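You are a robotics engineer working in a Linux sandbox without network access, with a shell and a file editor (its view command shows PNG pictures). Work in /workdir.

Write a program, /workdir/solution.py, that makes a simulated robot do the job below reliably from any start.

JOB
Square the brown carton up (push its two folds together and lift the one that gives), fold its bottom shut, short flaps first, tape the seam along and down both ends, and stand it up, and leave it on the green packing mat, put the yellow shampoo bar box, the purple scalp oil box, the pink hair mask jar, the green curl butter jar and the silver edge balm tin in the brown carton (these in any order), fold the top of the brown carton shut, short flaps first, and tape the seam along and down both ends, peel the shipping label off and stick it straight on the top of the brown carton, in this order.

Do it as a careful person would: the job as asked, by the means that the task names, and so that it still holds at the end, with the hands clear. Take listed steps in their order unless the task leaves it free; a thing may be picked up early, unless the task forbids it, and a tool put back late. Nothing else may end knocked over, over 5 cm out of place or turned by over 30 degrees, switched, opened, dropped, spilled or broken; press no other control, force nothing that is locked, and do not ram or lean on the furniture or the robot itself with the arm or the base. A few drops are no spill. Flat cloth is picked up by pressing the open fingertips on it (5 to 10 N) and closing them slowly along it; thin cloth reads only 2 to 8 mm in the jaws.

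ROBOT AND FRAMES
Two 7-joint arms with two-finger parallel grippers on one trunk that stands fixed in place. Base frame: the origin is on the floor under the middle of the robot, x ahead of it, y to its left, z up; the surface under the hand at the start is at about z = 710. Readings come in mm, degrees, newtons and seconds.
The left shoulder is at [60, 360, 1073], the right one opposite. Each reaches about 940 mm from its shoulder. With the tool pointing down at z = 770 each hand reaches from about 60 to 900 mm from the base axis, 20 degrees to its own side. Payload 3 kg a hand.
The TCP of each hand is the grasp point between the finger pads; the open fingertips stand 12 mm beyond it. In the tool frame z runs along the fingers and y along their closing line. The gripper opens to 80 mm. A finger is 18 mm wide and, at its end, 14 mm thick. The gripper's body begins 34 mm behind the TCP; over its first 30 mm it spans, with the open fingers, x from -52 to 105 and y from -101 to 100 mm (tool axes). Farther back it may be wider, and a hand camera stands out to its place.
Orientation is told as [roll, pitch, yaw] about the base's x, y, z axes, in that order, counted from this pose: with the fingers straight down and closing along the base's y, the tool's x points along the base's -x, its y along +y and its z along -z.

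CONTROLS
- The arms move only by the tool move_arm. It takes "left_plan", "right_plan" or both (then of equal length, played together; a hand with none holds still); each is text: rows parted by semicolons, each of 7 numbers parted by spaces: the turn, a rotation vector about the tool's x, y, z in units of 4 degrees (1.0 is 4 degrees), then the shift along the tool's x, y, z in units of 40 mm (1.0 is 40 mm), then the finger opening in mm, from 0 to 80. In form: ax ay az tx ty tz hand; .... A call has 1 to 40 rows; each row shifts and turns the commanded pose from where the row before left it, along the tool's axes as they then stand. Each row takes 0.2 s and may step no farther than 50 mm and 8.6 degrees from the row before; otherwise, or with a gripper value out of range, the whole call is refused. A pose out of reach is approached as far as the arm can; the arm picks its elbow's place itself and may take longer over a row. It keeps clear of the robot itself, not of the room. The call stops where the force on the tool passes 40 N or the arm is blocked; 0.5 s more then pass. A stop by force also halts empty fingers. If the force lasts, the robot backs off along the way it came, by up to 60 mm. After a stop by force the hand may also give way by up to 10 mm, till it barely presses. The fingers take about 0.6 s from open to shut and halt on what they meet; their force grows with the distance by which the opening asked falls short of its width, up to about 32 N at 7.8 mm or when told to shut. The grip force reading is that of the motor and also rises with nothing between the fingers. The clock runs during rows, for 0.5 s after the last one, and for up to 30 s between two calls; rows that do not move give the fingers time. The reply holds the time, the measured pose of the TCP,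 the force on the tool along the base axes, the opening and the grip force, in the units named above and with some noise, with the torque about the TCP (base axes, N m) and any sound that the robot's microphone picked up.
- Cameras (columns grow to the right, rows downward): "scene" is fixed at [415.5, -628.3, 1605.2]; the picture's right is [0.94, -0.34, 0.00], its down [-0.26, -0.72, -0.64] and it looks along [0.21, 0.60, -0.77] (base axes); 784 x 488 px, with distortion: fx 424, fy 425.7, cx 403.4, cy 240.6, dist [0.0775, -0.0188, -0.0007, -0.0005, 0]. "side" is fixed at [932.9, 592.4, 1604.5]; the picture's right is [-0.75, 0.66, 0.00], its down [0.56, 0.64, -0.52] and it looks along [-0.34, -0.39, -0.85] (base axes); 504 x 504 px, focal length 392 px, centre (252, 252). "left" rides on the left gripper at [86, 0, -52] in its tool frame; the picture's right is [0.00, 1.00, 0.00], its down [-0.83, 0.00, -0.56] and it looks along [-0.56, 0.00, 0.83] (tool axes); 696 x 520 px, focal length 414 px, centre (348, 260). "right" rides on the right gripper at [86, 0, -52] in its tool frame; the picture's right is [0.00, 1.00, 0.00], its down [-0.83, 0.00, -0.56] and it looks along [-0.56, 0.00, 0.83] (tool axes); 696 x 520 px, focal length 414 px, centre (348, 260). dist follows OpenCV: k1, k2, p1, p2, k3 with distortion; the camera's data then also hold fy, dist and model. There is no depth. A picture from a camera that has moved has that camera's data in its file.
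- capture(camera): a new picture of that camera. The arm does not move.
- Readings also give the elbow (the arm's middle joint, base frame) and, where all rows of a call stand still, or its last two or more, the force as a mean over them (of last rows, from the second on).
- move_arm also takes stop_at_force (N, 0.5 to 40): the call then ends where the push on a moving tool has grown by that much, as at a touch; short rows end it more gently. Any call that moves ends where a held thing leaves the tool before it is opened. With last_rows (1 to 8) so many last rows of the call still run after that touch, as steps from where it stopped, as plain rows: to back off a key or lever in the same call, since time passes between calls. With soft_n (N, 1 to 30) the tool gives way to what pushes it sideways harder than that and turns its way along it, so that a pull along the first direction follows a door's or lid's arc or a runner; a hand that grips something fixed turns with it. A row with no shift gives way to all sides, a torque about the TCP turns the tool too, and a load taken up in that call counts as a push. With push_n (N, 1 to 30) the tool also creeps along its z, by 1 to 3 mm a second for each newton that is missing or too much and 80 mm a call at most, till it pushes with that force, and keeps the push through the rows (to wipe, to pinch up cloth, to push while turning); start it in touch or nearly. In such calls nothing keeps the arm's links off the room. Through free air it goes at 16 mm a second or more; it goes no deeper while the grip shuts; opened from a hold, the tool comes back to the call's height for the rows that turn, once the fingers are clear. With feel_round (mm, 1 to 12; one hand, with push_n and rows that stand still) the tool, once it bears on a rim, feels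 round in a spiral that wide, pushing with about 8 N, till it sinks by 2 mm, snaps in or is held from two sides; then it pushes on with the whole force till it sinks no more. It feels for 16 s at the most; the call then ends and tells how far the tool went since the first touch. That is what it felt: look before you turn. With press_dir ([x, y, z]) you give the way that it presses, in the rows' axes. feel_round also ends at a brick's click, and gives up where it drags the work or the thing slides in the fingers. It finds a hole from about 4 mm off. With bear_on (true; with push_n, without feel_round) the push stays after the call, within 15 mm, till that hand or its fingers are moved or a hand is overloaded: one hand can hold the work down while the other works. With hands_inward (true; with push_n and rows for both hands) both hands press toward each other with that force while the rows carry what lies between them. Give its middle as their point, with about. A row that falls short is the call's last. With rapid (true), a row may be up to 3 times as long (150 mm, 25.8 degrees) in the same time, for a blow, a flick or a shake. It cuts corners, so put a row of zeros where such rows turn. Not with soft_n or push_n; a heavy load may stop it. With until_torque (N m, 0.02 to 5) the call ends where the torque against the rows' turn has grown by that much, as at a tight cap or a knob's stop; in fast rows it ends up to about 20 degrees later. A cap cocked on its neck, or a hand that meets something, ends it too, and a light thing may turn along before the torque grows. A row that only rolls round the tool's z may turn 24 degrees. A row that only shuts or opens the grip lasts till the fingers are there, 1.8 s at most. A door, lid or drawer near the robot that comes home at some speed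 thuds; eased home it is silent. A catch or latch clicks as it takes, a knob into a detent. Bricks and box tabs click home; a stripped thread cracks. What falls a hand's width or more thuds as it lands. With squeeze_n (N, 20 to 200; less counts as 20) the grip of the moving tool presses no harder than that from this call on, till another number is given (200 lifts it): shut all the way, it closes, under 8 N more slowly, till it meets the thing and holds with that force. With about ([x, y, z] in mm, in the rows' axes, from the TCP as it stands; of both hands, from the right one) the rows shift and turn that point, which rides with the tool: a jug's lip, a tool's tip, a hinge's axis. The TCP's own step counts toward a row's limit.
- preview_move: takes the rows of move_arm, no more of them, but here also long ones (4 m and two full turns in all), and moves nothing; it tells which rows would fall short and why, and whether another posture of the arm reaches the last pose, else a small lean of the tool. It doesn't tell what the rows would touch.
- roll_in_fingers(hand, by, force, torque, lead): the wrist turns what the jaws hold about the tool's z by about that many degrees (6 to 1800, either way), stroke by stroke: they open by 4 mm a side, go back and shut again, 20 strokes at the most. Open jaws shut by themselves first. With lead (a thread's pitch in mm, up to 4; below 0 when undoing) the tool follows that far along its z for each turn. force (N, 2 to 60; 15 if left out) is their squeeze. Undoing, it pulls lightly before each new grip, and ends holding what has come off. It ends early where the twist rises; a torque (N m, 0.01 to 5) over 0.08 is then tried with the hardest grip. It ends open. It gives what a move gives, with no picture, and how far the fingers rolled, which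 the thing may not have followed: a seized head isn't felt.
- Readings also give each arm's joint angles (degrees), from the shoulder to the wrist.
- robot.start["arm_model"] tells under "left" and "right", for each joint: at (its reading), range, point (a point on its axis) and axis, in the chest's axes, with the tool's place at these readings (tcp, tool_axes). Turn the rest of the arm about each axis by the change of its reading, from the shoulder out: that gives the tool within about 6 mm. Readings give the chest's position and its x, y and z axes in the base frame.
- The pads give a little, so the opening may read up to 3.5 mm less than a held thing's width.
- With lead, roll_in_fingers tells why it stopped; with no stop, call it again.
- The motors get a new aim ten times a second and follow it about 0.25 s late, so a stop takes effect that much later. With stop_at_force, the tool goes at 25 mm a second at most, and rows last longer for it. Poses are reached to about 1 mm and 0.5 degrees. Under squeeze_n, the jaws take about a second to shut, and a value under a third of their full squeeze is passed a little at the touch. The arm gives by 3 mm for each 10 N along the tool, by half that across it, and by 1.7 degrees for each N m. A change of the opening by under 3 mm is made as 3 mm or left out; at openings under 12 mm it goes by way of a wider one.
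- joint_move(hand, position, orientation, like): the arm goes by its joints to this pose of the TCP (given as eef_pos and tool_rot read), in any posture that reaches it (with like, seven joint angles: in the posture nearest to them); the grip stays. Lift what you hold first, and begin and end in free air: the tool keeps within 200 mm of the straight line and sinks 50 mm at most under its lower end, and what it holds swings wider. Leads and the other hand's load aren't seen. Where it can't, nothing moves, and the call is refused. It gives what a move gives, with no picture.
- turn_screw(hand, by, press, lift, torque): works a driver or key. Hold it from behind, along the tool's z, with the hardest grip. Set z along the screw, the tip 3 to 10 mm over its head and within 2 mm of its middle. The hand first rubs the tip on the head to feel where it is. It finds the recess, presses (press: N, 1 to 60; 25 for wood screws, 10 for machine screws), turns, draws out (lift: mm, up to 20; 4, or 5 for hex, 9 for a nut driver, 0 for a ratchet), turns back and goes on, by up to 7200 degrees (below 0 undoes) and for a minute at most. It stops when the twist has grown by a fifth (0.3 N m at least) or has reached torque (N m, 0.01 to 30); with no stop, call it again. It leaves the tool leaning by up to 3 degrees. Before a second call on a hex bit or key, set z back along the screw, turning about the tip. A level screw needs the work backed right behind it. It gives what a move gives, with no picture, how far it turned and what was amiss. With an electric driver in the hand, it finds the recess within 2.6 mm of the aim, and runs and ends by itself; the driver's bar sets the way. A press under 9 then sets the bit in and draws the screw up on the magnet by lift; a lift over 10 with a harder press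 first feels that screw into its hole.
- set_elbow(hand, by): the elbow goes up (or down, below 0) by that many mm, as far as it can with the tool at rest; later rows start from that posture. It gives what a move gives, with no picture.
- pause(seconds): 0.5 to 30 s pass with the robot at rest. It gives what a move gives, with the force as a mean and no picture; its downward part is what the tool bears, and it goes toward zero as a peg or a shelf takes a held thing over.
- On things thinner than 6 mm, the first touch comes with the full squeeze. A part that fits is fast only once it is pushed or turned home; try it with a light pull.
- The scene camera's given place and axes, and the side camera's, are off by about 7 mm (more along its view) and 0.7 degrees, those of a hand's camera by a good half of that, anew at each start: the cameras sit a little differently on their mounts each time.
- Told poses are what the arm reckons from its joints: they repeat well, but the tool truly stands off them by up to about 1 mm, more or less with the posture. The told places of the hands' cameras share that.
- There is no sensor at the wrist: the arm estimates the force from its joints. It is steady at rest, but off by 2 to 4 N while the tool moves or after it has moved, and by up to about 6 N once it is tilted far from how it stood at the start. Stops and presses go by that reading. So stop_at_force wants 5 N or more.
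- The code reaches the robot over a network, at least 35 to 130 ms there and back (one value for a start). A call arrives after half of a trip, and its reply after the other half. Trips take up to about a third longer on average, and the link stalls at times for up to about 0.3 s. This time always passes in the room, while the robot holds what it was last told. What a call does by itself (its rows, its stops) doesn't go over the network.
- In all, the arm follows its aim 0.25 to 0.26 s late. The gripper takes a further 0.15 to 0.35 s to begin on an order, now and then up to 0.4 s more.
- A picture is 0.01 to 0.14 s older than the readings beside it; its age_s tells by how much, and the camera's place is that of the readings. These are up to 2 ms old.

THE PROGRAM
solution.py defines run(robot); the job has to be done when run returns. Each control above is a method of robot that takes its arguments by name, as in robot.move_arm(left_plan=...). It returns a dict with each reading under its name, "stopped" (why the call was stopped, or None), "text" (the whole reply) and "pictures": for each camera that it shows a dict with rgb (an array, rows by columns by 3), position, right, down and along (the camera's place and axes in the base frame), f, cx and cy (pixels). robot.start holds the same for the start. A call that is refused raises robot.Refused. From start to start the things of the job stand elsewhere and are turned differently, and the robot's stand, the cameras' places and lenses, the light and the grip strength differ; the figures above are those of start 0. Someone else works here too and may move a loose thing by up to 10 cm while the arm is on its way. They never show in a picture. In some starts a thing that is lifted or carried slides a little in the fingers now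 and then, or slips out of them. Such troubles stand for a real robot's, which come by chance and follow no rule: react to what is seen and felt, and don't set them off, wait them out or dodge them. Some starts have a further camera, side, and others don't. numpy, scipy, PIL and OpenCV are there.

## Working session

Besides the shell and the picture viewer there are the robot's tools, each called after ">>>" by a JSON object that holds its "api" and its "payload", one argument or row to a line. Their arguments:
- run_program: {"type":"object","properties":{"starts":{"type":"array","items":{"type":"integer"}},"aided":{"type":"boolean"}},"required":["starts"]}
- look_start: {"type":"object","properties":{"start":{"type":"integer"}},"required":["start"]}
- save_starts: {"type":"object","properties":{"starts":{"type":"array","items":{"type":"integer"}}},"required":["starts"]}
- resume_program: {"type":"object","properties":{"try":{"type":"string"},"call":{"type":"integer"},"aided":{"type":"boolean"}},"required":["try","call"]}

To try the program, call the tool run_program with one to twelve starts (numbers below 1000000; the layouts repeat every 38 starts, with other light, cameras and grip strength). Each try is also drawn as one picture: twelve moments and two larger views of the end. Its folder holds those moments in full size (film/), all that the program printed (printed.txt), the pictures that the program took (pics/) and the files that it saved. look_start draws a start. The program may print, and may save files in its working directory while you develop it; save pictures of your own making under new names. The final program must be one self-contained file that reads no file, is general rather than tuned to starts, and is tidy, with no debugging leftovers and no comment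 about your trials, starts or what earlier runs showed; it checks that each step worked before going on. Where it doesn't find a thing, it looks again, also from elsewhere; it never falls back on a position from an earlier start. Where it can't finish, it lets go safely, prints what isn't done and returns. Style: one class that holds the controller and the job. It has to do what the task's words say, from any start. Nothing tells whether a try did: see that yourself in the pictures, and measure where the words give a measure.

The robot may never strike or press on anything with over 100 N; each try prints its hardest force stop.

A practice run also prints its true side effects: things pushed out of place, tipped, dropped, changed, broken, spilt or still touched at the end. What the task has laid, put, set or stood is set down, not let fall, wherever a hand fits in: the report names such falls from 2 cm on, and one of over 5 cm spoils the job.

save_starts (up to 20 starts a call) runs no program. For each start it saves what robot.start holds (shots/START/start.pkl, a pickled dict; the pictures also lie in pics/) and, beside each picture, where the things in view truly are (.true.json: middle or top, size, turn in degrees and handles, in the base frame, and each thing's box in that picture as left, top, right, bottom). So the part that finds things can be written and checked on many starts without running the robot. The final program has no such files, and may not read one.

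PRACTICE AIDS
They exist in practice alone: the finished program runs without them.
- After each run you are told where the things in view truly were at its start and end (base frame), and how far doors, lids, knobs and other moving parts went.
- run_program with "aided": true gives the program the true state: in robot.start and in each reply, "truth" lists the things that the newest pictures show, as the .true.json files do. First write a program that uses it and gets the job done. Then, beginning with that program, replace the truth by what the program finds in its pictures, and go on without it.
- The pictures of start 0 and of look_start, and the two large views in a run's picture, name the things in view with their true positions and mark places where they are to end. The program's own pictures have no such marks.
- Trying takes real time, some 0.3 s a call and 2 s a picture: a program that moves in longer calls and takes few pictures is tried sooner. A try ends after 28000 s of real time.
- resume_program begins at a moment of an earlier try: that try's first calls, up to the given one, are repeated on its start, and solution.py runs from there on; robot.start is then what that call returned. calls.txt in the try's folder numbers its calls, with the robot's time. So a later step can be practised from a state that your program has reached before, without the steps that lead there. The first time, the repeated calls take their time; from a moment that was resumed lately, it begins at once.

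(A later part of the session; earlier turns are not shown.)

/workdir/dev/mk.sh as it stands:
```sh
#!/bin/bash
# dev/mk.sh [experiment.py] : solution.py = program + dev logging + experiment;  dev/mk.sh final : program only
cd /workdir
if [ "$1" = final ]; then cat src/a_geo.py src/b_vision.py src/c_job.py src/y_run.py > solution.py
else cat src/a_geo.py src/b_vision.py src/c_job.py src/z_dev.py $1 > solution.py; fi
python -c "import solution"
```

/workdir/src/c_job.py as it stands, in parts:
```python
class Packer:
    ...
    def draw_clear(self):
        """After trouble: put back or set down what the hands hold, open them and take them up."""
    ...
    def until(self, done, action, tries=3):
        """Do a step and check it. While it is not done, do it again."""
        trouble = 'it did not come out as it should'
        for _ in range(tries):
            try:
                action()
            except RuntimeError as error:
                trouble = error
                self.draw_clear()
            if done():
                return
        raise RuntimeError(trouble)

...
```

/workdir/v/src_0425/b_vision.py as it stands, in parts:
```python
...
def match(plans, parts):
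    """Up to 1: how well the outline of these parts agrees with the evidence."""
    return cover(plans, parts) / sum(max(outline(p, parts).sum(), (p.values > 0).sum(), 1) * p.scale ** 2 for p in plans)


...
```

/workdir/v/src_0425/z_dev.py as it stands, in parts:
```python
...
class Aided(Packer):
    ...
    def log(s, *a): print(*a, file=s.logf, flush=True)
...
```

```bash
cd /workdir && ls runs/077_start12/*.png; cat dev/mont.py | head -20; python dev/mont.py v/m.png 3 0.75 0 runs/077_start12/109*.png runs/077_start12/110*.png $(ls runs/073_start9/*seam-is-taped*.png | tail -1) $(ls runs/073_start2/*seam-is-taped*.png | tail -1) $(ls runs/073_start3/*seam-is-taped*.png | tail -1) $(ls runs/073_start5/*seam-is-taped*.png | head -2 | tail -1)
```

```text
runs/077_start12/101_see-carton_left.png
runs/077_start12/102_see-carton_right.png
runs/077_start12/103_see-carton_left.png
runs/077_start12/104_see-carton_right.png
runs/077_start12/105_seek_right.png
runs/077_start12/106_seek_right.png
runs/077_start12/107_see-carton_left.png
runs/077_start12/108_see-carton_right.png
runs/077_start12/109_seam-is-taped_right.png
runs/077_start12/110_seam-is-taped_right.png
runs/077_start12/film.png
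import sys
from PIL import Image, ImageDraw
# usage: mont.py out cols scale rot files...
out,cols,scale,rot=sys.argv[1],int(sys.argv[2]),float(sys.argv[3]),int(sys.argv[4])
ims=[]
for f in sys.argv[5:]:
    im=Image.open(f).convert('RGB')
    if rot: im=im.rotate(rot,expand=True)
    im=im.resize((int(im.width*scale),int(im.height*scale)),Image.LANCZOS)
    ImageDraw.Draw(im).text((4,4),f.split('/')[-1],fill=(0,255,255))
    ims.append(im)
w=max(i.width for i in ims);h=max(i.height for i in ims)
W=Image.new('RGB',(w*cols,h*((len(ims)+cols-1)//cols)))
for i,im in enumerate(ims): W.paste(im,((i%cols)*w,(i//cols)*h))
W.save(out)
```

View /workdir/v/m.png

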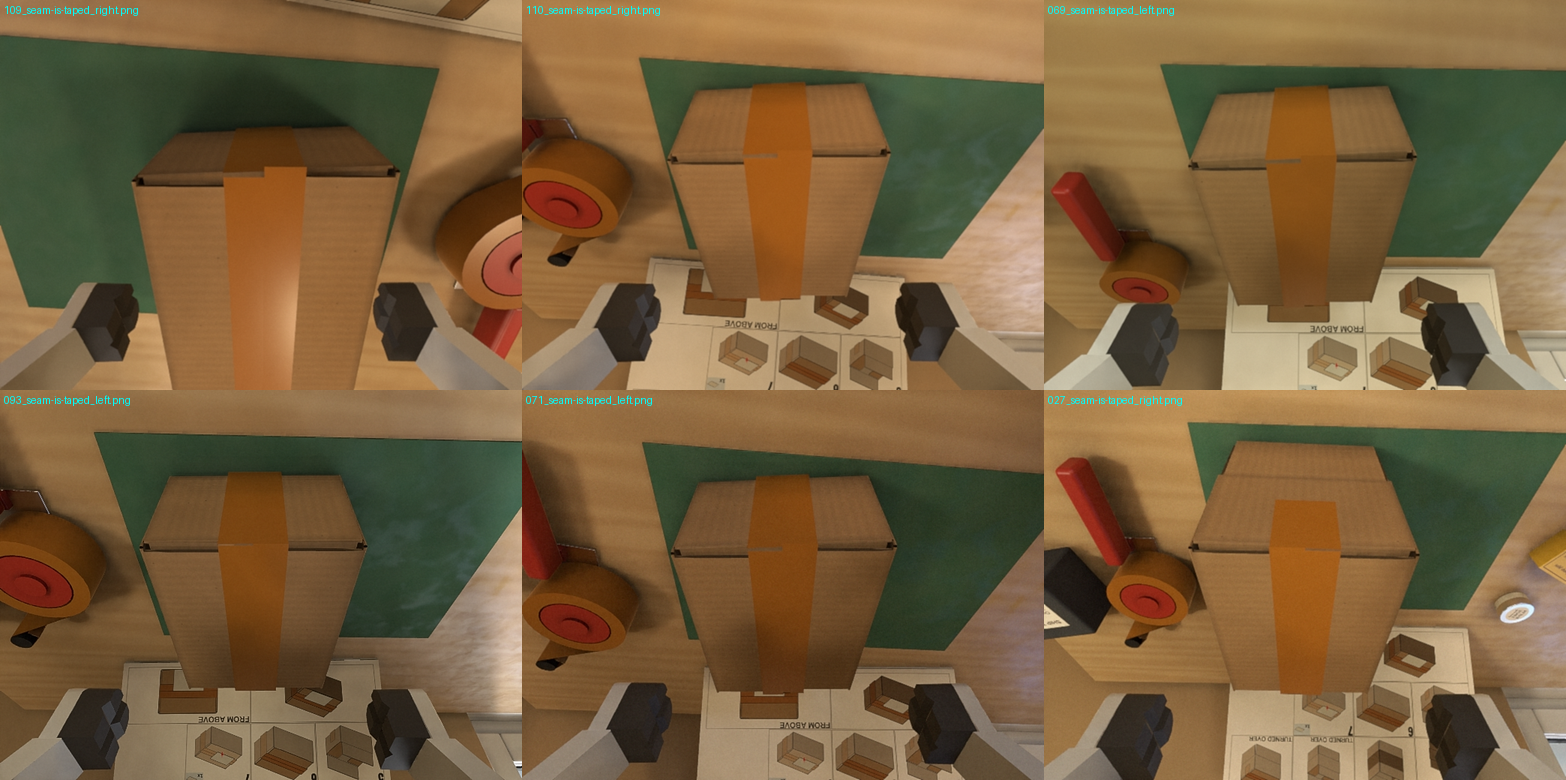

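```bash
cd /workdir && python - <<'E'
import re,glob
for f in sorted(glob.glob('runs/073_*/log.txt'))+sorted(glob.glob('runs/07[0-2]_*/log.txt')):
    L=open(f).read().split('\n'); seen={}
    for i,l in enumerate(L):
        m=re.match(r'MOVED (\w+) .*\[(\S+)\] \[(\S+)\]',l)
        if not m: continue
        a,b=[list(map(int,m.group(k).split(','))) for k in (2,3)]
        if a[2]>732: continue
        nxt=next((x for x in L[i:] if re.match(r'\s*\d+ #',x)),'   ? ? ?').split()
        seen.setdefault((m.group(1),nxt[2]),[a,b])[1]=b
    print(f[5:-8],'; '.join('%s@%s %s>%s'%(k[0],k[1],v[0][:2],v[1][:2]) for k,v in seen.items()).replace(', ',','))
E
```

```text
073_start12 green@pick:1379 [489,456]>[476,432]; green@pick:1380 [476,432]>[450,387]
073_start2 yellow@pick:1385 [766,471]>[776,467]; pink@pick:1379 [377,135]>[353,169]; pink@pick:1380 [353,169]>[322,214]; pink@pick:1385 [322,214]>[322,203]
073_start21 yellow@align_flat:972 [631,221]>[657,257]; purple@align_flat:972 [730,212]>[754,227]; silver@align_flat:972 [368,53]>[388,100]
073_start27 pink@tape_seam:1235 [468,83]>[359,78]
073_start3 silver@square_up:996 [624,353]>[606,407]; silver@square_up:997 [606,407]>[599,426]
073_start30 
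073_start5 
073_start9 
070_start33 
070_start6 
```

```bash
cd /workdir && python - <<'E'
p='src/c_job.py'; s=open(p).read()
def rep(a,b):
    global s
    assert s.count(a)==1,(a,s.count(a)); s=s.replace(a,b)
rep("""                self.draw_clear()
                print('Stopped""","""                with contextlib.suppress(RuntimeError, self.robot.Refused):
                    self.draw_clear()
                print('Stopped""")
open(p,'w').write(s)
E
dev/mk.sh; cat > dev/sum.sh <<'E'
#!/bin/bash
# dev/sum.sh RUNNO : troubles and end state of each start
for d in /workdir/runs/$1_*; do echo "== ${d##*/} $(tail -1 $d/printed.txt | cut -c1-90)"; grep "TROUBLE\|UNDONE" $d/log.txt | sed 's/a hand did not get where it was sent//; s/ (the readings.*measured one//; s/; the commanded pose is now the measured one//; s/the force on the tool//' | cut -c1-170; done
E
chmod +x dev/sum.sh
```

```text
(no output)
```

>>> {"api": "run_program", "payload": {
  "starts": [114,115,118,120,121,122,124,125,127,128,129,130],
  "aided": true
}}

```text
start 114: the program ran to its end; ended at 1020 s after 517 calls; force stops 1, the hardest at 40 N; side effects: none; picture: runs/078_start114/film.png
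truly, at the start (base frame, mm): brown carton middle [675.0, 123.0, 714.0], turned -85.0 degrees; green packing mat top [660.0, 55.0, 712.0], turned -90.0 degrees; yellow shampoo bar box middle [687.0, 489.0, 725.0], turned -23.0 degrees; brown carton inside top [631.0, 119.0, 790.0], turned -85.0 degrees; purple scalp oil box middle [729.0, 383.0, 727.0], turned -65.0 degrees; pink hair mask jar middle [592.0, 341.0, 731.0], turned 34.0 degrees; green curl butter jar middle [403.0, 332.0, 731.0], turned 111.0 degrees; silver edge balm tin middle [920.0, 211.0, 724.0], turned 70.0 degrees; shipping label middle [705.0, -417.0, 785.0], turned -95.0 degrees; red tape gun middle [620.0, -250.0, 739.0], turned -1.0 degrees; brown carton right bottom flap middle [607.0, -64.0, 716.0], turned to -0.0 degrees (shut 90.0, open 0.0); brown carton back bottom flap middle [600.0, -34.0, 723.0], turned to 0.0 degrees (shut 90.0, open 0.0); brown carton right wall middle [692.0, -56.0, 716.0], turned to 2.0 degrees (shut 90.0, open 0.0); brown carton back wall middle [689.0, -26.0, 723.0], turned to 178.0 degrees (shut 90.0, open 0.0); brown carton left bottom flap middle [588.0, 145.0, 720.0], turned to 0.0 degrees (shut 90.0, open 0.0); brown carton right top flap middle [776.0, -48.0, 716.0], turned to -0.0 degrees (shut 90.0, open 0.0)
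truly, at the end (base frame, mm): brown carton middle [639.0, -92.0, 764.0], turned 178.0 degrees; green packing mat top [660.0, 55.0, 712.0], turned -90.0 degrees; yellow shampoo bar box middle [571.0, -5.0, 734.0], turned 89.0 degrees; brown carton inside top [641.0, -16.0, 720.0], turned 178.0 degrees; purple scalp oil box middle [648.0, -11.0, 774.0], turned 87.0 degrees; pink hair mask jar middle [642.0, -8.0, 737.0], turned 123.0 degrees; green curl butter jar middle [576.0, -7.0, 770.0], turned -161.0 degrees; silver edge balm tin middle [701.0, -12.0, 733.0], turned 57.0 degrees; shipping label middle [632.0, -49.0, 817.0], turned -91.0 degrees; brown carton front top flap middle [640.0, -54.0, 815.0], turned to 90.3 degrees (shut 90.0, open 0.0); brown carton back top flap middle [636.0, 23.0, 815.0], turned to 90.2 degrees (shut 90.0, open 0.0); red tape gun middle [616.0, -243.0, 739.0], turned 0.0 degrees; brown carton back wall middle [637.0, 61.0, 764.0], turned to 92.6 degrees (shut 90.0, open 0.0); brown carton right top flap middle [569.0, -12.0, 811.0], turned to 90.0 degrees (shut 90.0, open 0.0); brown carton left top flap middle [707.0, -20.0, 811.0], turned to 90.0 degrees (shut 90.0, open 0.0); label feeder middle [731.0, -419.0, 747.0], turned -95.0 degrees
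truly, parts that move: brown carton right bottom flap turns from 90 (shut) to 0 (open) degrees: -0 at the start, -0 to 150.5 on the way, 89.7 at the end; brown carton back bottom flap turns from 90 (shut) to 0 (open) degrees: 0 at the start, -0.3 to 90.4 on the way, 90 at the end; brown carton right wall turns from 90 (shut) to 0 (open) degrees: 2 at the start, 2 to 135 on the way, 87.4 at the end; brown carton back wall turns from 90 (shut) to 0 (open) degrees: 178 at the start, 45 to 178 on the way, 92.6 at the end; brown carton left bottom flap turns from 90 (shut) to 0 (open) degrees: 0 at the start, 0 to 154.9 on the way, 89.7 at the end; brown carton right top flap turns from 90 (shut) to 0 (open) degrees: -0 at the start, -142.2 to 104.8 on the way, 90 at the end; brown carton front bottom flap turns from 90 (shut) to 0 (open) degrees: 0 at the start, -1.2 to 90.3 on the way, 90 at the end; brown carton left wall turns from 90 (shut) to 0 (open) degrees: 2 at the start, 2 to 135 on the way, 87.4 at the end
400  (stopped in row 3 (left hand): the force on the tool changed by as much a ('pick', 1380)
516  (stopped in row 3 (left hand): the force on the tool changed by as much a ('pick', 1380)
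828 undone tape_seam
The carton is packed, taped and labelled.

start 115: the program ran to its end; ended at 452 s after 235 calls; force stops 3, the hardest at 54 N; side effects: none; picture: runs/078_start115/film.png
truly, at the start (base frame, mm): brown carton middle [697.0, 243.0, 714.0], turned -147.0 degrees; green packing mat top [760.0, 155.0, 712.0], turned -90.0 degrees; yellow shampoo bar box middle [585.0, 519.0, 725.0], turned 135.0 degrees; brown carton inside top [673.0, 281.0, 790.0], turned -147.0 degrees; purple scalp oil box middle [792.0, 544.0, 727.0], turned -161.0 degrees; pink hair mask jar middle [881.0, 450.0, 731.0], turned 81.0 degrees; green curl butter jar middle [654.0, 613.0, 731.0], turned 45.0 degrees; silver edge balm tin middle [782.0, 408.0, 724.0], turned 80.0 degrees; shipping label middle [651.0, -298.0, 785.0], turned -99.0 degrees; brown carton back top flap middle [620.0, 87.0, 723.0], turned to 0.0 degrees (shut 90.0, open 0.0); brown carton right top flap middle [592.0, 74.0, 716.0], turned to -0.0 degrees (shut 90.0, open 0.0); brown carton back wall middle [571.0, 162.0, 723.0], turned to 178.0 degrees (shut 90.0, open 0.0); brown carton front top flap middle [745.0, 169.0, 714.0], turned to 0.0 degrees (shut 90.0, open 0.0); brown carton left top flap middle [769.0, 188.0, 720.0], turned to 0.0 degrees (shut 90.0, open 0.0); red tape gun middle [806.0, -146.0, 739.0], turned -4.0 degrees; brown carton left wall middle [722.0, 260.0, 720.0], turned to 2.0 degrees (shut 90.0, open 0.0)
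truly, at the end (base frame, mm): brown carton middle [667.0, -51.0, 838.0], turned -20.0 degrees; green packing mat top [760.0, 155.0, 712.0], turned -90.0 degrees; yellow shampoo bar box middle [585.0, 519.0, 725.0], turned 135.0 degrees; brown carton inside top [693.0, 21.0, 883.0], turned -20.0 degrees; purple scalp oil box middle [792.0, 544.0, 727.0], turned -161.0 degrees; pink hair mask jar middle [881.0, 450.0, 731.0], turned 81.0 degrees; green curl butter jar middle [654.0, 613.0, 731.0], turned 45.0 degrees; silver edge balm tin middle [782.0, 408.0, 724.0], turned 80.0 degrees; shipping label middle [651.0, -298.0, 785.0], turned -99.0 degrees; brown carton front bottom flap middle [680.0, -15.0, 889.0], turned to 90.3 degrees (shut 90.0, open 0.0); brown carton back bottom flap middle [713.0, 55.0, 889.0], turned to 90.3 degrees (shut 90.0, open 0.0); brown carton left bottom flap middle [631.0, 42.0, 885.0], turned to 90.0 degrees (shut 90.0, open 0.0); brown carton back wall middle [726.0, 91.0, 838.0], turned to 92.5 degrees (shut 90.0, open 0.0); brown carton left wall middle [596.0, 57.0, 838.0], turned to 87.5 degrees (shut 90.0, open 0.0); brown carton right bottom flap middle [761.0, -3.0, 885.0], turned to 90.0 degrees (shut 90.0, open 0.0); label feeder middle [677.0, -302.0, 747.0], turned -99.0 degrees
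truly, parts that move: brown carton back top flap turns from 90 (shut) to 0 (open) degrees: 0 at the start, -0.9 to 2.3 on the way, 1.4 at the end; brown carton right top flap turns from 90 (shut) to 0 (open) degrees: -0 at the start, -0 to -0 on the way, -0 at the end; brown carton back wall turns from 90 (shut) to 0 (open) degrees: 178 at the start, 45 to 178 on the way, 92.5 at the end; brown carton front top flap turns from 90 (shut) to 0 (open) degrees: 0 at the start, -1.3 to 1.8 on the way, 0.8 at the end; brown carton left top flap turns from 90 (shut) to 0 (open) degrees: 0 at the start, 0 to 0 on the way, 0 at the end; brown carton left wall turns from 90 (shut) to 0 (open) degrees: 2 at the start, 2 to 135 on the way, 87.5 at the end; brown carton back bottom flap turns from 90 (shut) to 0 (open) degrees: 0 at the start, -1.6 to 90.3 on the way, 90.3 at the end; brown carton right bottom flap turns from 90 (shut) to 0 (open) degrees: -0 at the start, -0 to 151.1 on the way, 90 at the end
231  (out of reach) ('roll', 1182)
263 undone tape_seam
340  (out of reach) ('roll', 1182)
390 undone tape_seam
402  (stopped in row 8 (right hand): the force on the tool passed its limit at ('grab', 1143)
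415  (stopped in row 8 (right hand): the force on the tool passed its limit at ('grab', 1143)
426  (stopped in row 8 (right hand): the force on the tool passed its limit at ('grab', 1143)
430  (stopped in row 8 (right hand): the force on the tool passed its limit at ('take_gun', 1156)
450 undone tape_seam
Stopped, as a hand did not get where it was sent (stopped in row 8 (right hand): the force on the tool passed its limit at 43 N (the readings are from after the stop); the commanded pose is now the measured one). Not done: tape the bottom, stand the carton up, put the goods in, fold the top, tape the top, stick the label on, leave the carton on the mat.

start 118: the program ran to its end; ended at 811 s after 431 calls; force stops 1, the hardest at 40 N; side effects: none; picture: runs/078_start118/film.png
truly, at the start (base frame, mm): brown carton middle [503.0, -34.0, 715.0], turned -174.0 degrees; green packing mat top [610.0, -45.0, 712.0], turned -90.0 degrees; yellow shampoo bar box middle [499.0, 333.0, 725.0], turned -167.0 degrees; brown carton inside top [496.0, 10.0, 792.0], turned -174.0 degrees; purple scalp oil box middle [753.0, 284.0, 727.0], turned 96.0 degrees; pink hair mask jar middle [686.0, 390.0, 731.0], turned -170.0 degrees; green curl butter jar middle [460.0, 235.0, 731.0], turned -87.0 degrees; silver edge balm tin middle [615.0, 210.0, 724.0], turned -23.0 degrees; shipping label middle [511.0, -519.0, 785.0], turned -91.0 degrees; brown carton left top flap middle [541.0, -116.0, 723.0], turned to 0.0 degrees (shut 90.0, open 0.0); red tape gun middle [598.0, -348.0, 739.0], turned 1.0 degrees; brown carton front top flap middle [512.0, -123.0, 715.0], turned to 0.2 degrees (shut 90.0, open 0.0); brown carton left wall middle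 [533.0, -31.0, 723.0], turned to 2.0 degrees (shut 90.0, open 0.0); carton leaflet middle [894.0, -138.0, 843.0], turned -98.0 degrees; brown carton left bottom flap middle [525.0, 53.0, 722.0], turned to 0.0 degrees (shut 90.0, open 0.0); brown carton back top flap middle [362.0, -137.0, 720.0], turned to 0.0 degrees (shut 90.0, open 0.0)
truly, at the end (base frame, mm): brown carton middle [619.0, -131.0, 764.0], turned -177.0 degrees; green packing mat top [610.0, -45.0, 712.0], turned -90.0 degrees; yellow shampoo bar box middle [545.0, -50.0, 734.0], turned -87.0 degrees; brown carton inside top [615.0, -54.0, 720.0], turned -177.0 degrees; purple scalp oil box middle [617.0, -44.0, 774.0], turned -86.0 degrees; pink hair mask jar middle [616.0, -44.0, 736.0], turned -76.0 degrees; green curl butter jar middle [551.0, -47.0, 770.0], turned 7.0 degrees; silver edge balm tin middle [675.0, -42.0, 733.0], turned 71.0 degrees; shipping label middle [511.0, -519.0, 785.0], turned -91.0 degrees; brown carton back top flap middle [609.0, -16.0, 815.0], turned to 90.3 degrees (shut 90.0, open 0.0); brown carton front top flap middle [617.0, -93.0, 815.0], turned to 90.3 degrees (shut 90.0, open 0.0); red tape gun middle [595.0, -354.0, 739.0], turned -2.0 degrees; brown carton back wall middle [607.0, 22.0, 764.0], turned to 91.7 degrees (shut 90.0, open 0.0); brown carton right top flap middle [544.0, -57.0, 811.0], turned to 90.0 degrees (shut 90.0, open 0.0); brown carton left top flap middle [681.0, -52.0, 811.0], turned to 90.0 degrees (shut 90.0, open 0.0); label feeder middle [537.0, -519.0, 747.0], turned -91.0 degrees
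truly, parts that move: brown carton left top flap turns from 90 (shut) to 0 (open) degrees: 0 at the start, -141.1 to 130.2 on the way, 90 at the end; brown carton front top flap turns from 90 (shut) to 0 (open) degrees: 0.2 at the start, -33.9 to 90.7 on the way, 90.3 at the end; brown carton left wall turns from 90 (shut) to 0 (open) degrees: 2 at the start, 2 to 135 on the way, 88.3 at the end; brown carton left bottom flap turns from 90 (shut) to 0 (open) degrees: 0 at the start, 0 to 151.3 on the way, 89.7 at the end; brown carton back top flap turns from 90 (shut) to 0 (open) degrees: 0 at the start, -34.5 to 90.3 on the way, 90.3 at the end; brown carton front bottom flap turns from 90 (shut) to 0 (open) degrees: 0 at the start, -1.2 to 90.4 on the way, 90 at the end; brown carton back bottom flap turns from 90 (shut) to 0 (open) degrees: 0 at the start, -1.8 to 90.4 on the way, 90 at the end; brown carton right bottom flap turns from 90 (shut) to 0 (open) degrees: 0 at the start, 0 to 156.2 on the way, 89.7 at the end
732  (out of reach) ('stick_label', 1481)
751 undone stick_label
761  (out of reach) ('stick_label', 1481)
781 undone stick_label
791  (out of reach) ('stick_label', 1481)
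809 undone stick_label
Stopped, as a hand did not get where it was sent (out of reach). Not done: stick the label on, leave the carton on the mat.

start 120: the program ran to its end; ended at 1169 s after 609 calls; force stops 0; side effects: none; picture: runs/078_start120/film.png
truly, at the start (base frame, mm): brown carton middle [487.0, -74.0, 714.0], turned 135.0 degrees; green packing mat top [610.0, 5.0, 712.0], turned -90.0 degrees; yellow shampoo bar box middle [410.0, 311.0, 725.0], turned -150.0 degrees; brown carton inside top [517.0, -43.0, 791.0], turned 135.0 degrees; purple scalp oil box middle [760.0, 350.0, 727.0], turned -71.0 degrees; pink hair mask jar middle [712.0, 249.0, 731.0], turned -4.0 degrees; green curl butter jar middle [621.0, 451.0, 731.0], turned -30.0 degrees; silver edge balm tin middle [534.0, 428.0, 724.0], turned -2.0 degrees; shipping label middle [503.0, -446.0, 785.0], turned -79.0 degrees; red tape gun middle [566.0, -275.0, 739.0], turned -1.0 degrees; brown carton left top flap middle [447.0, -155.0, 720.0], turned to 0.0 degrees (shut 90.0, open 0.0); brown carton left wall middle [508.0, -95.0, 721.0], turned to 2.0 degrees (shut 90.0, open 0.0); brown carton front top flap middle [424.0, -136.0, 713.0], turned to 0.1 degrees (shut 90.0, open 0.0); brown carton left bottom flap middle [568.0, -36.0, 722.0], turned to 0.0 degrees (shut 90.0, open 0.0); brown carton front bottom flap middle [550.0, -11.0, 715.0], turned to 0.0 degrees (shut 90.0, open 0.0); label feeder middle [529.0, -441.0, 747.0], turned -79.0 degrees
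truly, at the end (base frame, mm): brown carton middle [613.0, -124.0, 764.0], turned -178.0 degrees; green packing mat top [610.0, 5.0, 712.0], turned -90.0 degrees; yellow shampoo bar box middle [538.0, -42.0, 734.0], turned -89.0 degrees; brown carton inside top [611.0, -47.0, 720.0], turned -178.0 degrees; purple scalp oil box middle [611.0, -38.0, 774.0], turned 92.0 degrees; pink hair mask jar middle [609.0, -38.0, 736.0], turned 89.0 degrees; silver edge balm tin middle [671.0, -36.0, 733.0], turned 89.0 degrees; shipping label middle [609.0, -78.0, 817.0], turned -88.0 degrees; red tape gun middle [569.0, -284.0, 739.0], turned 0.0 degrees; brown carton front top flap middle [612.0, -85.0, 815.0], turned to 90.3 degrees (shut 90.0, open 0.0); brown carton back top flap middle [603.0, -8.0, 815.0], turned to 90.2 degrees (shut 90.0, open 0.0); brown carton back wall middle [602.0, 30.0, 764.0], turned to 92.6 degrees (shut 90.0, open 0.0); brown carton right top flap middle [539.0, -47.0, 811.0], turned to 90.0 degrees (shut 90.0, open 0.0); label feeder middle [529.0, -441.0, 747.0], turned -79.0 degrees; brown carton left top flap middle [676.0, -47.0, 811.0], turned to 90.0 degrees (shut 90.0, open 0.0); brown carton right wall middle [501.0, -50.0, 764.0], turned to 87.4 degrees (shut 90.0, open 0.0)
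truly, parts that move: brown carton left top flap turns from 90 (shut) to 0 (open) degrees: 0 at the start, -132.9 to 129.6 on the way, 90 at the end; brown carton left wall turns from 90 (shut) to 0 (open) degrees: 2 at the start, 2 to 135 on the way, 87.4 at the end; brown carton front top flap turns from 90 (shut) to 0 (open) degrees: 0.1 at the start, -33.9 to 90.6 on the way, 90.3 at the end; brown carton left bottom flap turns from 90 (shut) to 0 (open) degrees: 0 at the start, 0 to 150.9 on the way, 89.7 at the end; brown carton front bottom flap turns from 90 (shut) to 0 (open) degrees: 0 at the start, -1.3 to 90.3 on the way, 90 at the end; brown carton back bottom flap turns from 90 (shut) to 0 (open) degrees: 0 at the start, -2.2 to 90.3 on the way, 90 at the end; brown carton right bottom flap turns from 90 (shut) to 0 (open) degrees: -0 at the start, -0.1 to 151.8 on the way, 89.7 at the end; brown carton back wall turns from 90 (shut) to 0 (open) degrees: 178 at the start, 45 to 178 on the way, 92.6 at the end
141 the flat carton would not come into line ('align_flat', 975)
270 the flat carton would not come into line ('align_flat', 975)
977 undone tape_seam
The carton is packed, taped and labelled.

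start 121: the program ran to its end; ended at 833 s after 421 calls; force stops 1, the hardest at 40 N; side effects: none; picture: runs/078_start121/film.png
truly, at the start (base frame, mm): green packing mat top [710.0, 105.0, 712.0], turned -90.0 degrees; yellow shampoo bar box middle [610.0, 415.0, 725.0], turned 122.0 degrees; brown carton inside top [788.0, 229.0, 790.0], turned 167.0 degrees; purple scalp oil box middle [736.0, 415.0, 727.0], turned -127.0 degrees; pink hair mask jar middle [468.0, 290.0, 731.0], turned -50.0 degrees; green curl butter jar middle [587.0, 560.0, 731.0], turned -163.0 degrees; silver edge balm tin middle [893.0, 416.0, 724.0], turned 170.0 degrees; shipping label middle [662.0, -341.0, 785.0], turned -97.0 degrees; brown carton back top flap middle [612.0, 133.0, 723.0], turned to 0.0 degrees (shut 90.0, open 0.0); brown carton right top flap middle [584.0, 144.0, 716.0], turned to -0.0 degrees (shut 90.0, open 0.0); brown carton right bottom flap middle [622.0, 309.0, 716.0], turned to -0.0 degrees (shut 90.0, open 0.0); brown carton back bottom flap middle [652.0, 306.0, 723.0], turned to 0.0 degrees (shut 90.0, open 0.0); brown carton right wall middle [602.0, 226.0, 716.0], turned to 2.0 degrees (shut 90.0, open 0.0); brown carton back wall middle [632.0, 220.0, 723.0], turned to 178.0 degrees (shut 90.0, open 0.0); label feeder middle [688.0, -344.0, 747.0], turned -97.0 degrees; brown carton front top flap middle [758.0, 99.0, 714.0], turned to 0.0 degrees (shut 90.0, open 0.0)
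truly, at the end (base frame, mm): brown carton middle [688.0, -45.0, 764.0], turned 177.0 degrees; green packing mat top [710.0, 105.0, 712.0], turned -90.0 degrees; yellow shampoo bar box middle [621.0, 42.0, 734.0], turned -91.0 degrees; brown carton inside top [692.0, 32.0, 720.0], turned 177.0 degrees; pink hair mask jar middle [692.0, 39.0, 736.0], turned 38.0 degrees; green curl butter jar middle [627.0, 39.0, 770.0], turned -79.0 degrees; silver edge balm tin middle [750.0, 40.0, 733.0], turned 35.0 degrees; shipping label middle [685.0, 1.0, 817.0], turned -93.0 degrees; brown carton front top flap middle [690.0, -7.0, 815.0], turned to 90.3 degrees (shut 90.0, open 0.0); brown carton back top flap middle [687.0, 71.0, 815.0], turned to 90.2 degrees (shut 90.0, open 0.0); brown carton back wall middle [689.0, 109.0, 764.0], turned to 92.5 degrees (shut 90.0, open 0.0); label feeder middle [688.0, -344.0, 747.0], turned -97.0 degrees; brown carton right top flap middle [620.0, 37.0, 811.0], turned to 90.0 degrees (shut 90.0, open 0.0); brown carton left top flap middle [757.0, 27.0, 811.0], turned to 90.0 degrees (shut 90.0, open 0.0); red tape gun middle [786.0, -202.0, 739.0], turned -3.0 degrees; brown carton right wall middle [582.0, 37.0, 764.0], turned to 87.5 degrees (shut 90.0, open 0.0)
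truly, parts that move: brown carton back top flap turns from 90 (shut) to 0 (open) degrees: 0 at the start, -35 to 90.3 on the way, 90.2 at the end; brown carton right top flap turns from 90 (shut) to 0 (open) degrees: -0 at the start, -142.4 to 104.4 on the way, 90 at the end; brown carton right bottom flap turns from 90 (shut) to 0 (open) degrees: -0 at the start, -0.2 to 148.3 on the way, 89.7 at the end; brown carton back bottom flap turns from 90 (shut) to 0 (open) degrees: 0 at the start, -1.8 to 90.4 on the way, 90 at the end; brown carton right wall turns from 90 (shut) to 0 (open) degrees: 2 at the start, 2 to 135 on the way, 87.5 at the end; brown carton back wall turns from 90 (shut) to 0 (open) degrees: 178 at the start, 45 to 178 on the way, 92.5 at the end; brown carton front top flap turns from 90 (shut) to 0 (open) degrees: 0 at the start, -33.6 to 90.6 on the way, 90.3 at the end; brown carton left top flap turns from 90 (shut) to 0 (open) degrees: 0 at the start, -141.2 to 132 on the way, 90 at the end
The carton is packed, taped and labelled.

start 122: the program ran to its end; ended at 981 s after 490 calls; force stops 0; side effects: none; picture: runs/078_start122/film.png
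truly, at the start (base frame, mm): brown carton middle [483.0, 209.0, 714.0], turned -114.0 degrees; green packing mat top [610.0, 155.0, 712.0], turned -90.0 degrees; yellow shampoo bar box middle [403.0, 434.0, 725.0], turned 169.0 degrees; brown carton inside top [441.0, 227.0, 790.0], turned -114.0 degrees; purple scalp oil box middle [720.0, 446.0, 727.0], turned 123.0 degrees; pink hair mask jar middle [584.0, 609.0, 731.0], turned 128.0 degrees; green curl butter jar middle [457.0, 580.0, 731.0], turned 13.0 degrees; silver edge balm tin middle [773.0, 224.0, 725.0], turned -97.0 degrees; shipping label middle [507.0, -291.0, 785.0], turned -91.0 degrees; brown carton back top flap middle [505.0, 36.0, 723.0], turned to 0.0 degrees (shut 90.0, open 0.0); brown carton back wall middle [423.0, 71.0, 722.0], turned to 178.0 degrees (shut 90.0, open 0.0); brown carton back bottom flap middle [342.0, 107.0, 721.0], turned to 0.0 degrees (shut 90.0, open 0.0); brown carton front top flap middle [565.0, 173.0, 715.0], turned to 0.0 degrees (shut 90.0, open 0.0); brown carton left bottom flap middle [417.0, 270.0, 720.0], turned to 0.0 degrees (shut 90.0, open 0.0); brown carton left top flap middle [573.0, 202.0, 722.0], turned to 0.0 degrees (shut 90.0, open 0.0); brown carton left wall middle [495.0, 236.0, 721.0], turned to 2.0 degrees (shut 90.0, open 0.0)
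truly, at the end (base frame, mm): brown carton middle [616.0, 8.0, 764.0], turned -176.0 degrees; green packing mat top [610.0, 155.0, 712.0], turned -90.0 degrees; yellow shampoo bar box middle [541.0, 89.0, 734.0], turned -86.0 degrees; brown carton inside top [611.0, 84.0, 720.0], turned -176.0 degrees; purple scalp oil box middle [614.0, 92.0, 774.0], turned -86.0 degrees; pink hair mask jar middle [613.0, 92.0, 736.0], turned -138.0 degrees; green curl butter jar middle [547.0, 90.0, 770.0], turned 107.0 degrees; silver edge balm tin middle [674.0, 97.0, 733.0], turned -77.0 degrees; shipping label middle [507.0, -291.0, 785.0], turned -91.0 degrees; brown carton front top flap middle [613.0, 46.0, 815.0], turned to 90.3 degrees (shut 90.0, open 0.0); brown carton back top flap middle [604.0, 123.0, 815.0], turned to 90.3 degrees (shut 90.0, open 0.0); red tape gun middle [633.0, -148.0, 739.0], turned 2.0 degrees; brown carton back wall middle [602.0, 161.0, 764.0], turned to 91.7 degrees (shut 90.0, open 0.0); label feeder middle [533.0, -292.0, 747.0], turned -91.0 degrees; brown carton right top flap middle [540.0, 81.0, 811.0], turned to 90.0 degrees (shut 90.0, open 0.0); brown carton left top flap middle [677.0, 88.0, 811.0], turned to 90.0 degrees (shut 90.0, open 0.0)
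truly, parts that move: brown carton back top flap turns from 90 (shut) to 0 (open) degrees: 0 at the start, -34 to 90.3 on the way, 90.3 at the end; brown carton back wall turns from 90 (shut) to 0 (open) degrees: 178 at the start, 45 to 178 on the way, 91.7 at the end; brown carton back bottom flap turns from 90 (shut) to 0 (open) degrees: 0 at the start, -1.7 to 90.4 on the way, 90 at the end; brown carton front top flap turns from 90 (shut) to 0 (open) degrees: 0 at the start, -34.4 to 90.7 on the way, 90.3 at the end; brown carton left bottom flap turns from 90 (shut) to 0 (open) degrees: 0 at the start, 0 to 148.5 on the way, 89.7 at the end; brown carton left top flap turns from 90 (shut) to 0 (open) degrees: 0 at the start, -143.2 to 129.9 on the way, 90 at the end; brown carton left wall turns from 90 (shut) to 0 (open) degrees: 2 at the start, 2 to 135 on the way, 88.3 at the end; brown carton front bottom flap turns from 90 (shut) to 0 (open) degrees: 0.1 at the start, -1.2 to 90.3 on the way, 90 at the end
736  (out of reach) ('roll', 1182)
771 undone tape_seam
840  (out of reach) ('roll', 1182)
876 undone tape_seam
943  (out of reach) ('roll', 1182)
978 undone tape_seam
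Stopped, as a hand did not get where it was sent (out of reach). Not done: tape the top, stick the label on, leave the carton on the mat.

start 124: the program ran to its end; ended at 1000 s after 503 calls; force stops 0; side effects: none; picture: runs/078_start124/film.png
truly, at the start (base frame, mm): brown carton middle [598.0, 20.0, 714.0], turned -108.0 degrees; green packing mat top [610.0, 5.0, 712.0], turned -90.0 degrees; yellow shampoo bar box middle [642.0, 393.0, 725.0], turned 82.0 degrees; brown carton inside top [555.0, 34.0, 790.0], turned -108.0 degrees; purple scalp oil box middle [686.0, 288.0, 727.0], turned -22.0 degrees; pink hair mask jar middle [575.0, 299.0, 731.0], turned 145.0 degrees; green curl butter jar middle [411.0, 170.0, 731.0], turned 136.0 degrees; silver edge balm tin middle [395.0, 77.0, 724.0], turned 117.0 degrees; shipping label middle [662.0, -464.0, 785.0], turned -92.0 degrees; brown carton back top flap middle [635.0, -150.0, 723.0], turned to 0.0 degrees (shut 90.0, open 0.0); brown carton back wall middle [551.0, -122.0, 723.0], turned to 178.0 degrees (shut 90.0, open 0.0); red tape gun middle [729.0, -300.0, 739.0], turned -7.0 degrees; brown carton back bottom flap middle [466.0, -95.0, 723.0], turned to 0.0 degrees (shut 90.0, open 0.0); brown carton left bottom flap middle [526.0, 75.0, 720.0], turned to 0.0 degrees (shut 90.0, open 0.0); brown carton front top flap middle [682.0, -8.0, 714.0], turned to 0.0 degrees (shut 90.0, open 0.0); label feeder middle [688.0, -465.0, 747.0], turned -92.0 degrees
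truly, at the end (base frame, mm): brown carton middle [626.0, -127.0, 764.0], turned -177.0 degrees; green packing mat top [610.0, 5.0, 712.0], turned -90.0 degrees; brown carton inside top [622.0, -50.0, 720.0], turned -177.0 degrees; purple scalp oil box middle [628.0, -42.0, 774.0], turned 91.0 degrees; pink hair mask jar middle [623.0, -41.0, 736.0], turned -124.0 degrees; green curl butter jar middle [557.0, -43.0, 770.0], turned -132.0 degrees; silver edge balm tin middle [680.0, -38.0, 733.0], turned -106.0 degrees; shipping label middle [612.0, -82.0, 817.0], turned -86.0 degrees; brown carton front top flap middle [624.0, -89.0, 815.0], turned to 90.3 degrees (shut 90.0, open 0.0); brown carton back top flap middle [613.0, -12.0, 815.0], turned to 90.2 degrees (shut 90.0, open 0.0); brown carton back wall middle [611.0, 26.0, 764.0], turned to 92.6 degrees (shut 90.0, open 0.0); brown carton right top flap middle [550.0, -53.0, 811.0], turned to 90.0 degrees (shut 90.0, open 0.0); brown carton left top flap middle [687.0, -48.0, 811.0], turned to 90.0 degrees (shut 90.0, open 0.0); red tape gun middle [729.0, -306.0, 739.0], turned -7.0 degrees; label feeder middle [688.0, -465.0, 747.0], turned -92.0 degrees; brown carton right wall middle [512.0, -56.0, 764.0], turned to 87.4 degrees (shut 90.0, open 0.0)
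truly, parts that move: brown carton back top flap turns from 90 (shut) to 0 (open) degrees: 0 at the start, -34.1 to 90.3 on the way, 90.2 at the end; brown carton back wall turns from 90 (shut) to 0 (open) degrees: 178 at the start, 45 to 178 on the way, 92.6 at the end; brown carton back bottom flap turns from 90 (shut) to 0 (open) degrees: 0 at the start, -2.2 to 90.3 on the way, 90 at the end; brown carton left bottom flap turns from 90 (shut) to 0 (open) degrees: 0 at the start, 0 to 152.5 on the way, 89.7 at the end; brown carton front top flap turns from 90 (shut) to 0 (open) degrees: 0 at the start, -33.3 to 90.6 on the way, 90.3 at the end; brown carton front bottom flap turns from 90 (shut) to 0 (open) degrees: 0 at the start, -1.2 to 90.3 on the way, 90 at the end; brown carton left wall turns from 90 (shut) to 0 (open) degrees: 2 at the start, 2 to 135 on the way, 87.4 at the end; brown carton left top flap turns from 90 (shut) to 0 (open) degrees: 0 at the start, -142.7 to 130.8 on the way, 90 at the end
489  (stopped in row 5 (left hand): the held thing left the tool; the commande ('pick', 1385)
804 undone tape_seam
The carton is packed, taped and labelled.

start 125: the program ran to its end; ended at 960 s after 468 calls; force stops 1, the hardest at 40 N; side effects: none; picture: runs/078_start125/film.png
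truly, at the start (base frame, mm): brown carton middle [722.0, 176.0, 714.0], turned -116.0 degrees; green packing mat top [710.0, 155.0, 712.0], turned -90.0 degrees; yellow shampoo bar box middle [658.0, 536.0, 725.0], turned 37.0 degrees; brown carton inside top [682.0, 196.0, 790.0], turned -116.0 degrees; purple scalp oil box middle [824.0, 467.0, 727.0], turned -113.0 degrees; pink hair mask jar middle [517.0, 130.0, 731.0], turned -83.0 degrees; green curl butter jar middle [460.0, 267.0, 731.0], turned -23.0 degrees; silver edge balm tin middle [713.0, 447.0, 724.0], turned 171.0 degrees; shipping label middle [640.0, -317.0, 785.0], turned -88.0 degrees; brown carton right top flap middle [718.0, -23.0, 716.0], turned to -0.0 degrees (shut 90.0, open 0.0); brown carton back top flap middle [735.0, 2.0, 723.0], turned to 0.0 degrees (shut 90.0, open 0.0); brown carton back wall middle [655.0, 41.0, 723.0], turned to 178.0 degrees (shut 90.0, open 0.0); red tape gun middle [777.0, -163.0, 739.0], turned -4.0 degrees; brown carton back bottom flap middle [576.0, 81.0, 723.0], turned to 0.0 degrees (shut 90.0, open 0.0); brown carton front top flap middle [801.0, 136.0, 714.0], turned to 0.0 degrees (shut 90.0, open 0.0); label feeder middle [666.0, -316.0, 747.0], turned -88.0 degrees
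truly, at the end (base frame, mm): brown carton middle [686.0, -3.0, 764.0], turned 177.0 degrees; green packing mat top [710.0, 155.0, 712.0], turned -90.0 degrees; yellow shampoo bar box middle [622.0, 88.0, 734.0], turned 87.0 degrees; brown carton inside top [690.0, 74.0, 720.0], turned 177.0 degrees; purple scalp oil box middle [699.0, 81.0, 774.0], turned 86.0 degrees; pink hair mask jar middle [693.0, 81.0, 736.0], turned -130.0 degrees; green curl butter jar middle [629.0, 84.0, 770.0], turned 63.0 degrees; silver edge balm tin middle [751.0, 78.0, 733.0], turned -104.0 degrees; shipping label middle [683.0, 42.0, 817.0], turned -94.0 degrees; brown carton front top flap middle [688.0, 35.0, 815.0], turned to 90.2 degrees (shut 90.0, open 0.0); brown carton back top flap middle [686.0, 113.0, 815.0], turned to 90.2 degrees (shut 90.0, open 0.0); brown carton back wall middle [688.0, 151.0, 764.0], turned to 92.6 degrees (shut 90.0, open 0.0); brown carton right top flap middle [619.0, 79.0, 811.0], turned to 89.9 degrees (shut 90.0, open 0.0); label feeder middle [666.0, -316.0, 747.0], turned -88.0 degrees; brown carton left top flap middle [756.0, 69.0, 811.0], turned to 89.9 degrees (shut 90.0, open 0.0); red tape gun middle [783.0, -170.0, 739.0], turned -6.0 degrees
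truly, parts that move: brown carton right top flap turns from 90 (shut) to 0 (open) degrees: -0 at the start, -140.5 to 104.2 on the way, 89.9 at the end; brown carton back top flap turns from 90 (shut) to 0 (open) degrees: 0 at the start, -34.5 to 90.3 on the way, 90.2 at the end; brown carton back wall turns from 90 (shut) to 0 (open) degrees: 178 at the start, 45 to 178 on the way, 92.6 at the end; brown carton back bottom flap turns from 90 (shut) to 0 (open) degrees: 0 at the start, -1.4 to 90.4 on the way, 90 at the end; brown carton front top flap turns from 90 (shut) to 0 (open) degrees: 0 at the start, -33.6 to 90.5 on the way, 90.2 at the end; brown carton front bottom flap turns from 90 (shut) to 0 (open) degrees: 0 at the start, -1.2 to 90.3 on the way, 90 at the end; brown carton left bottom flap turns from 90 (shut) to 0 (open) degrees: 0 at the start, 0 to 152 on the way, 89.7 at the end; brown carton right bottom flap turns from 90 (shut) to 0 (open) degrees: -0 at the start, -0 to 155.5 on the way, 89.7 at the end
234  (out of reach) ('roll', 1182)
267 undone tape_seam
929  (stopped in row 19 (left hand): the force on the tool passed its limit at ('stick_label', 1488)
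The carton is packed, taped and labelled.

start 127: the program ran to its end; ended at 907 s after 459 calls; force stops 1, the hardest at 40 N; side effects: none; picture: runs/078_start127/film.png
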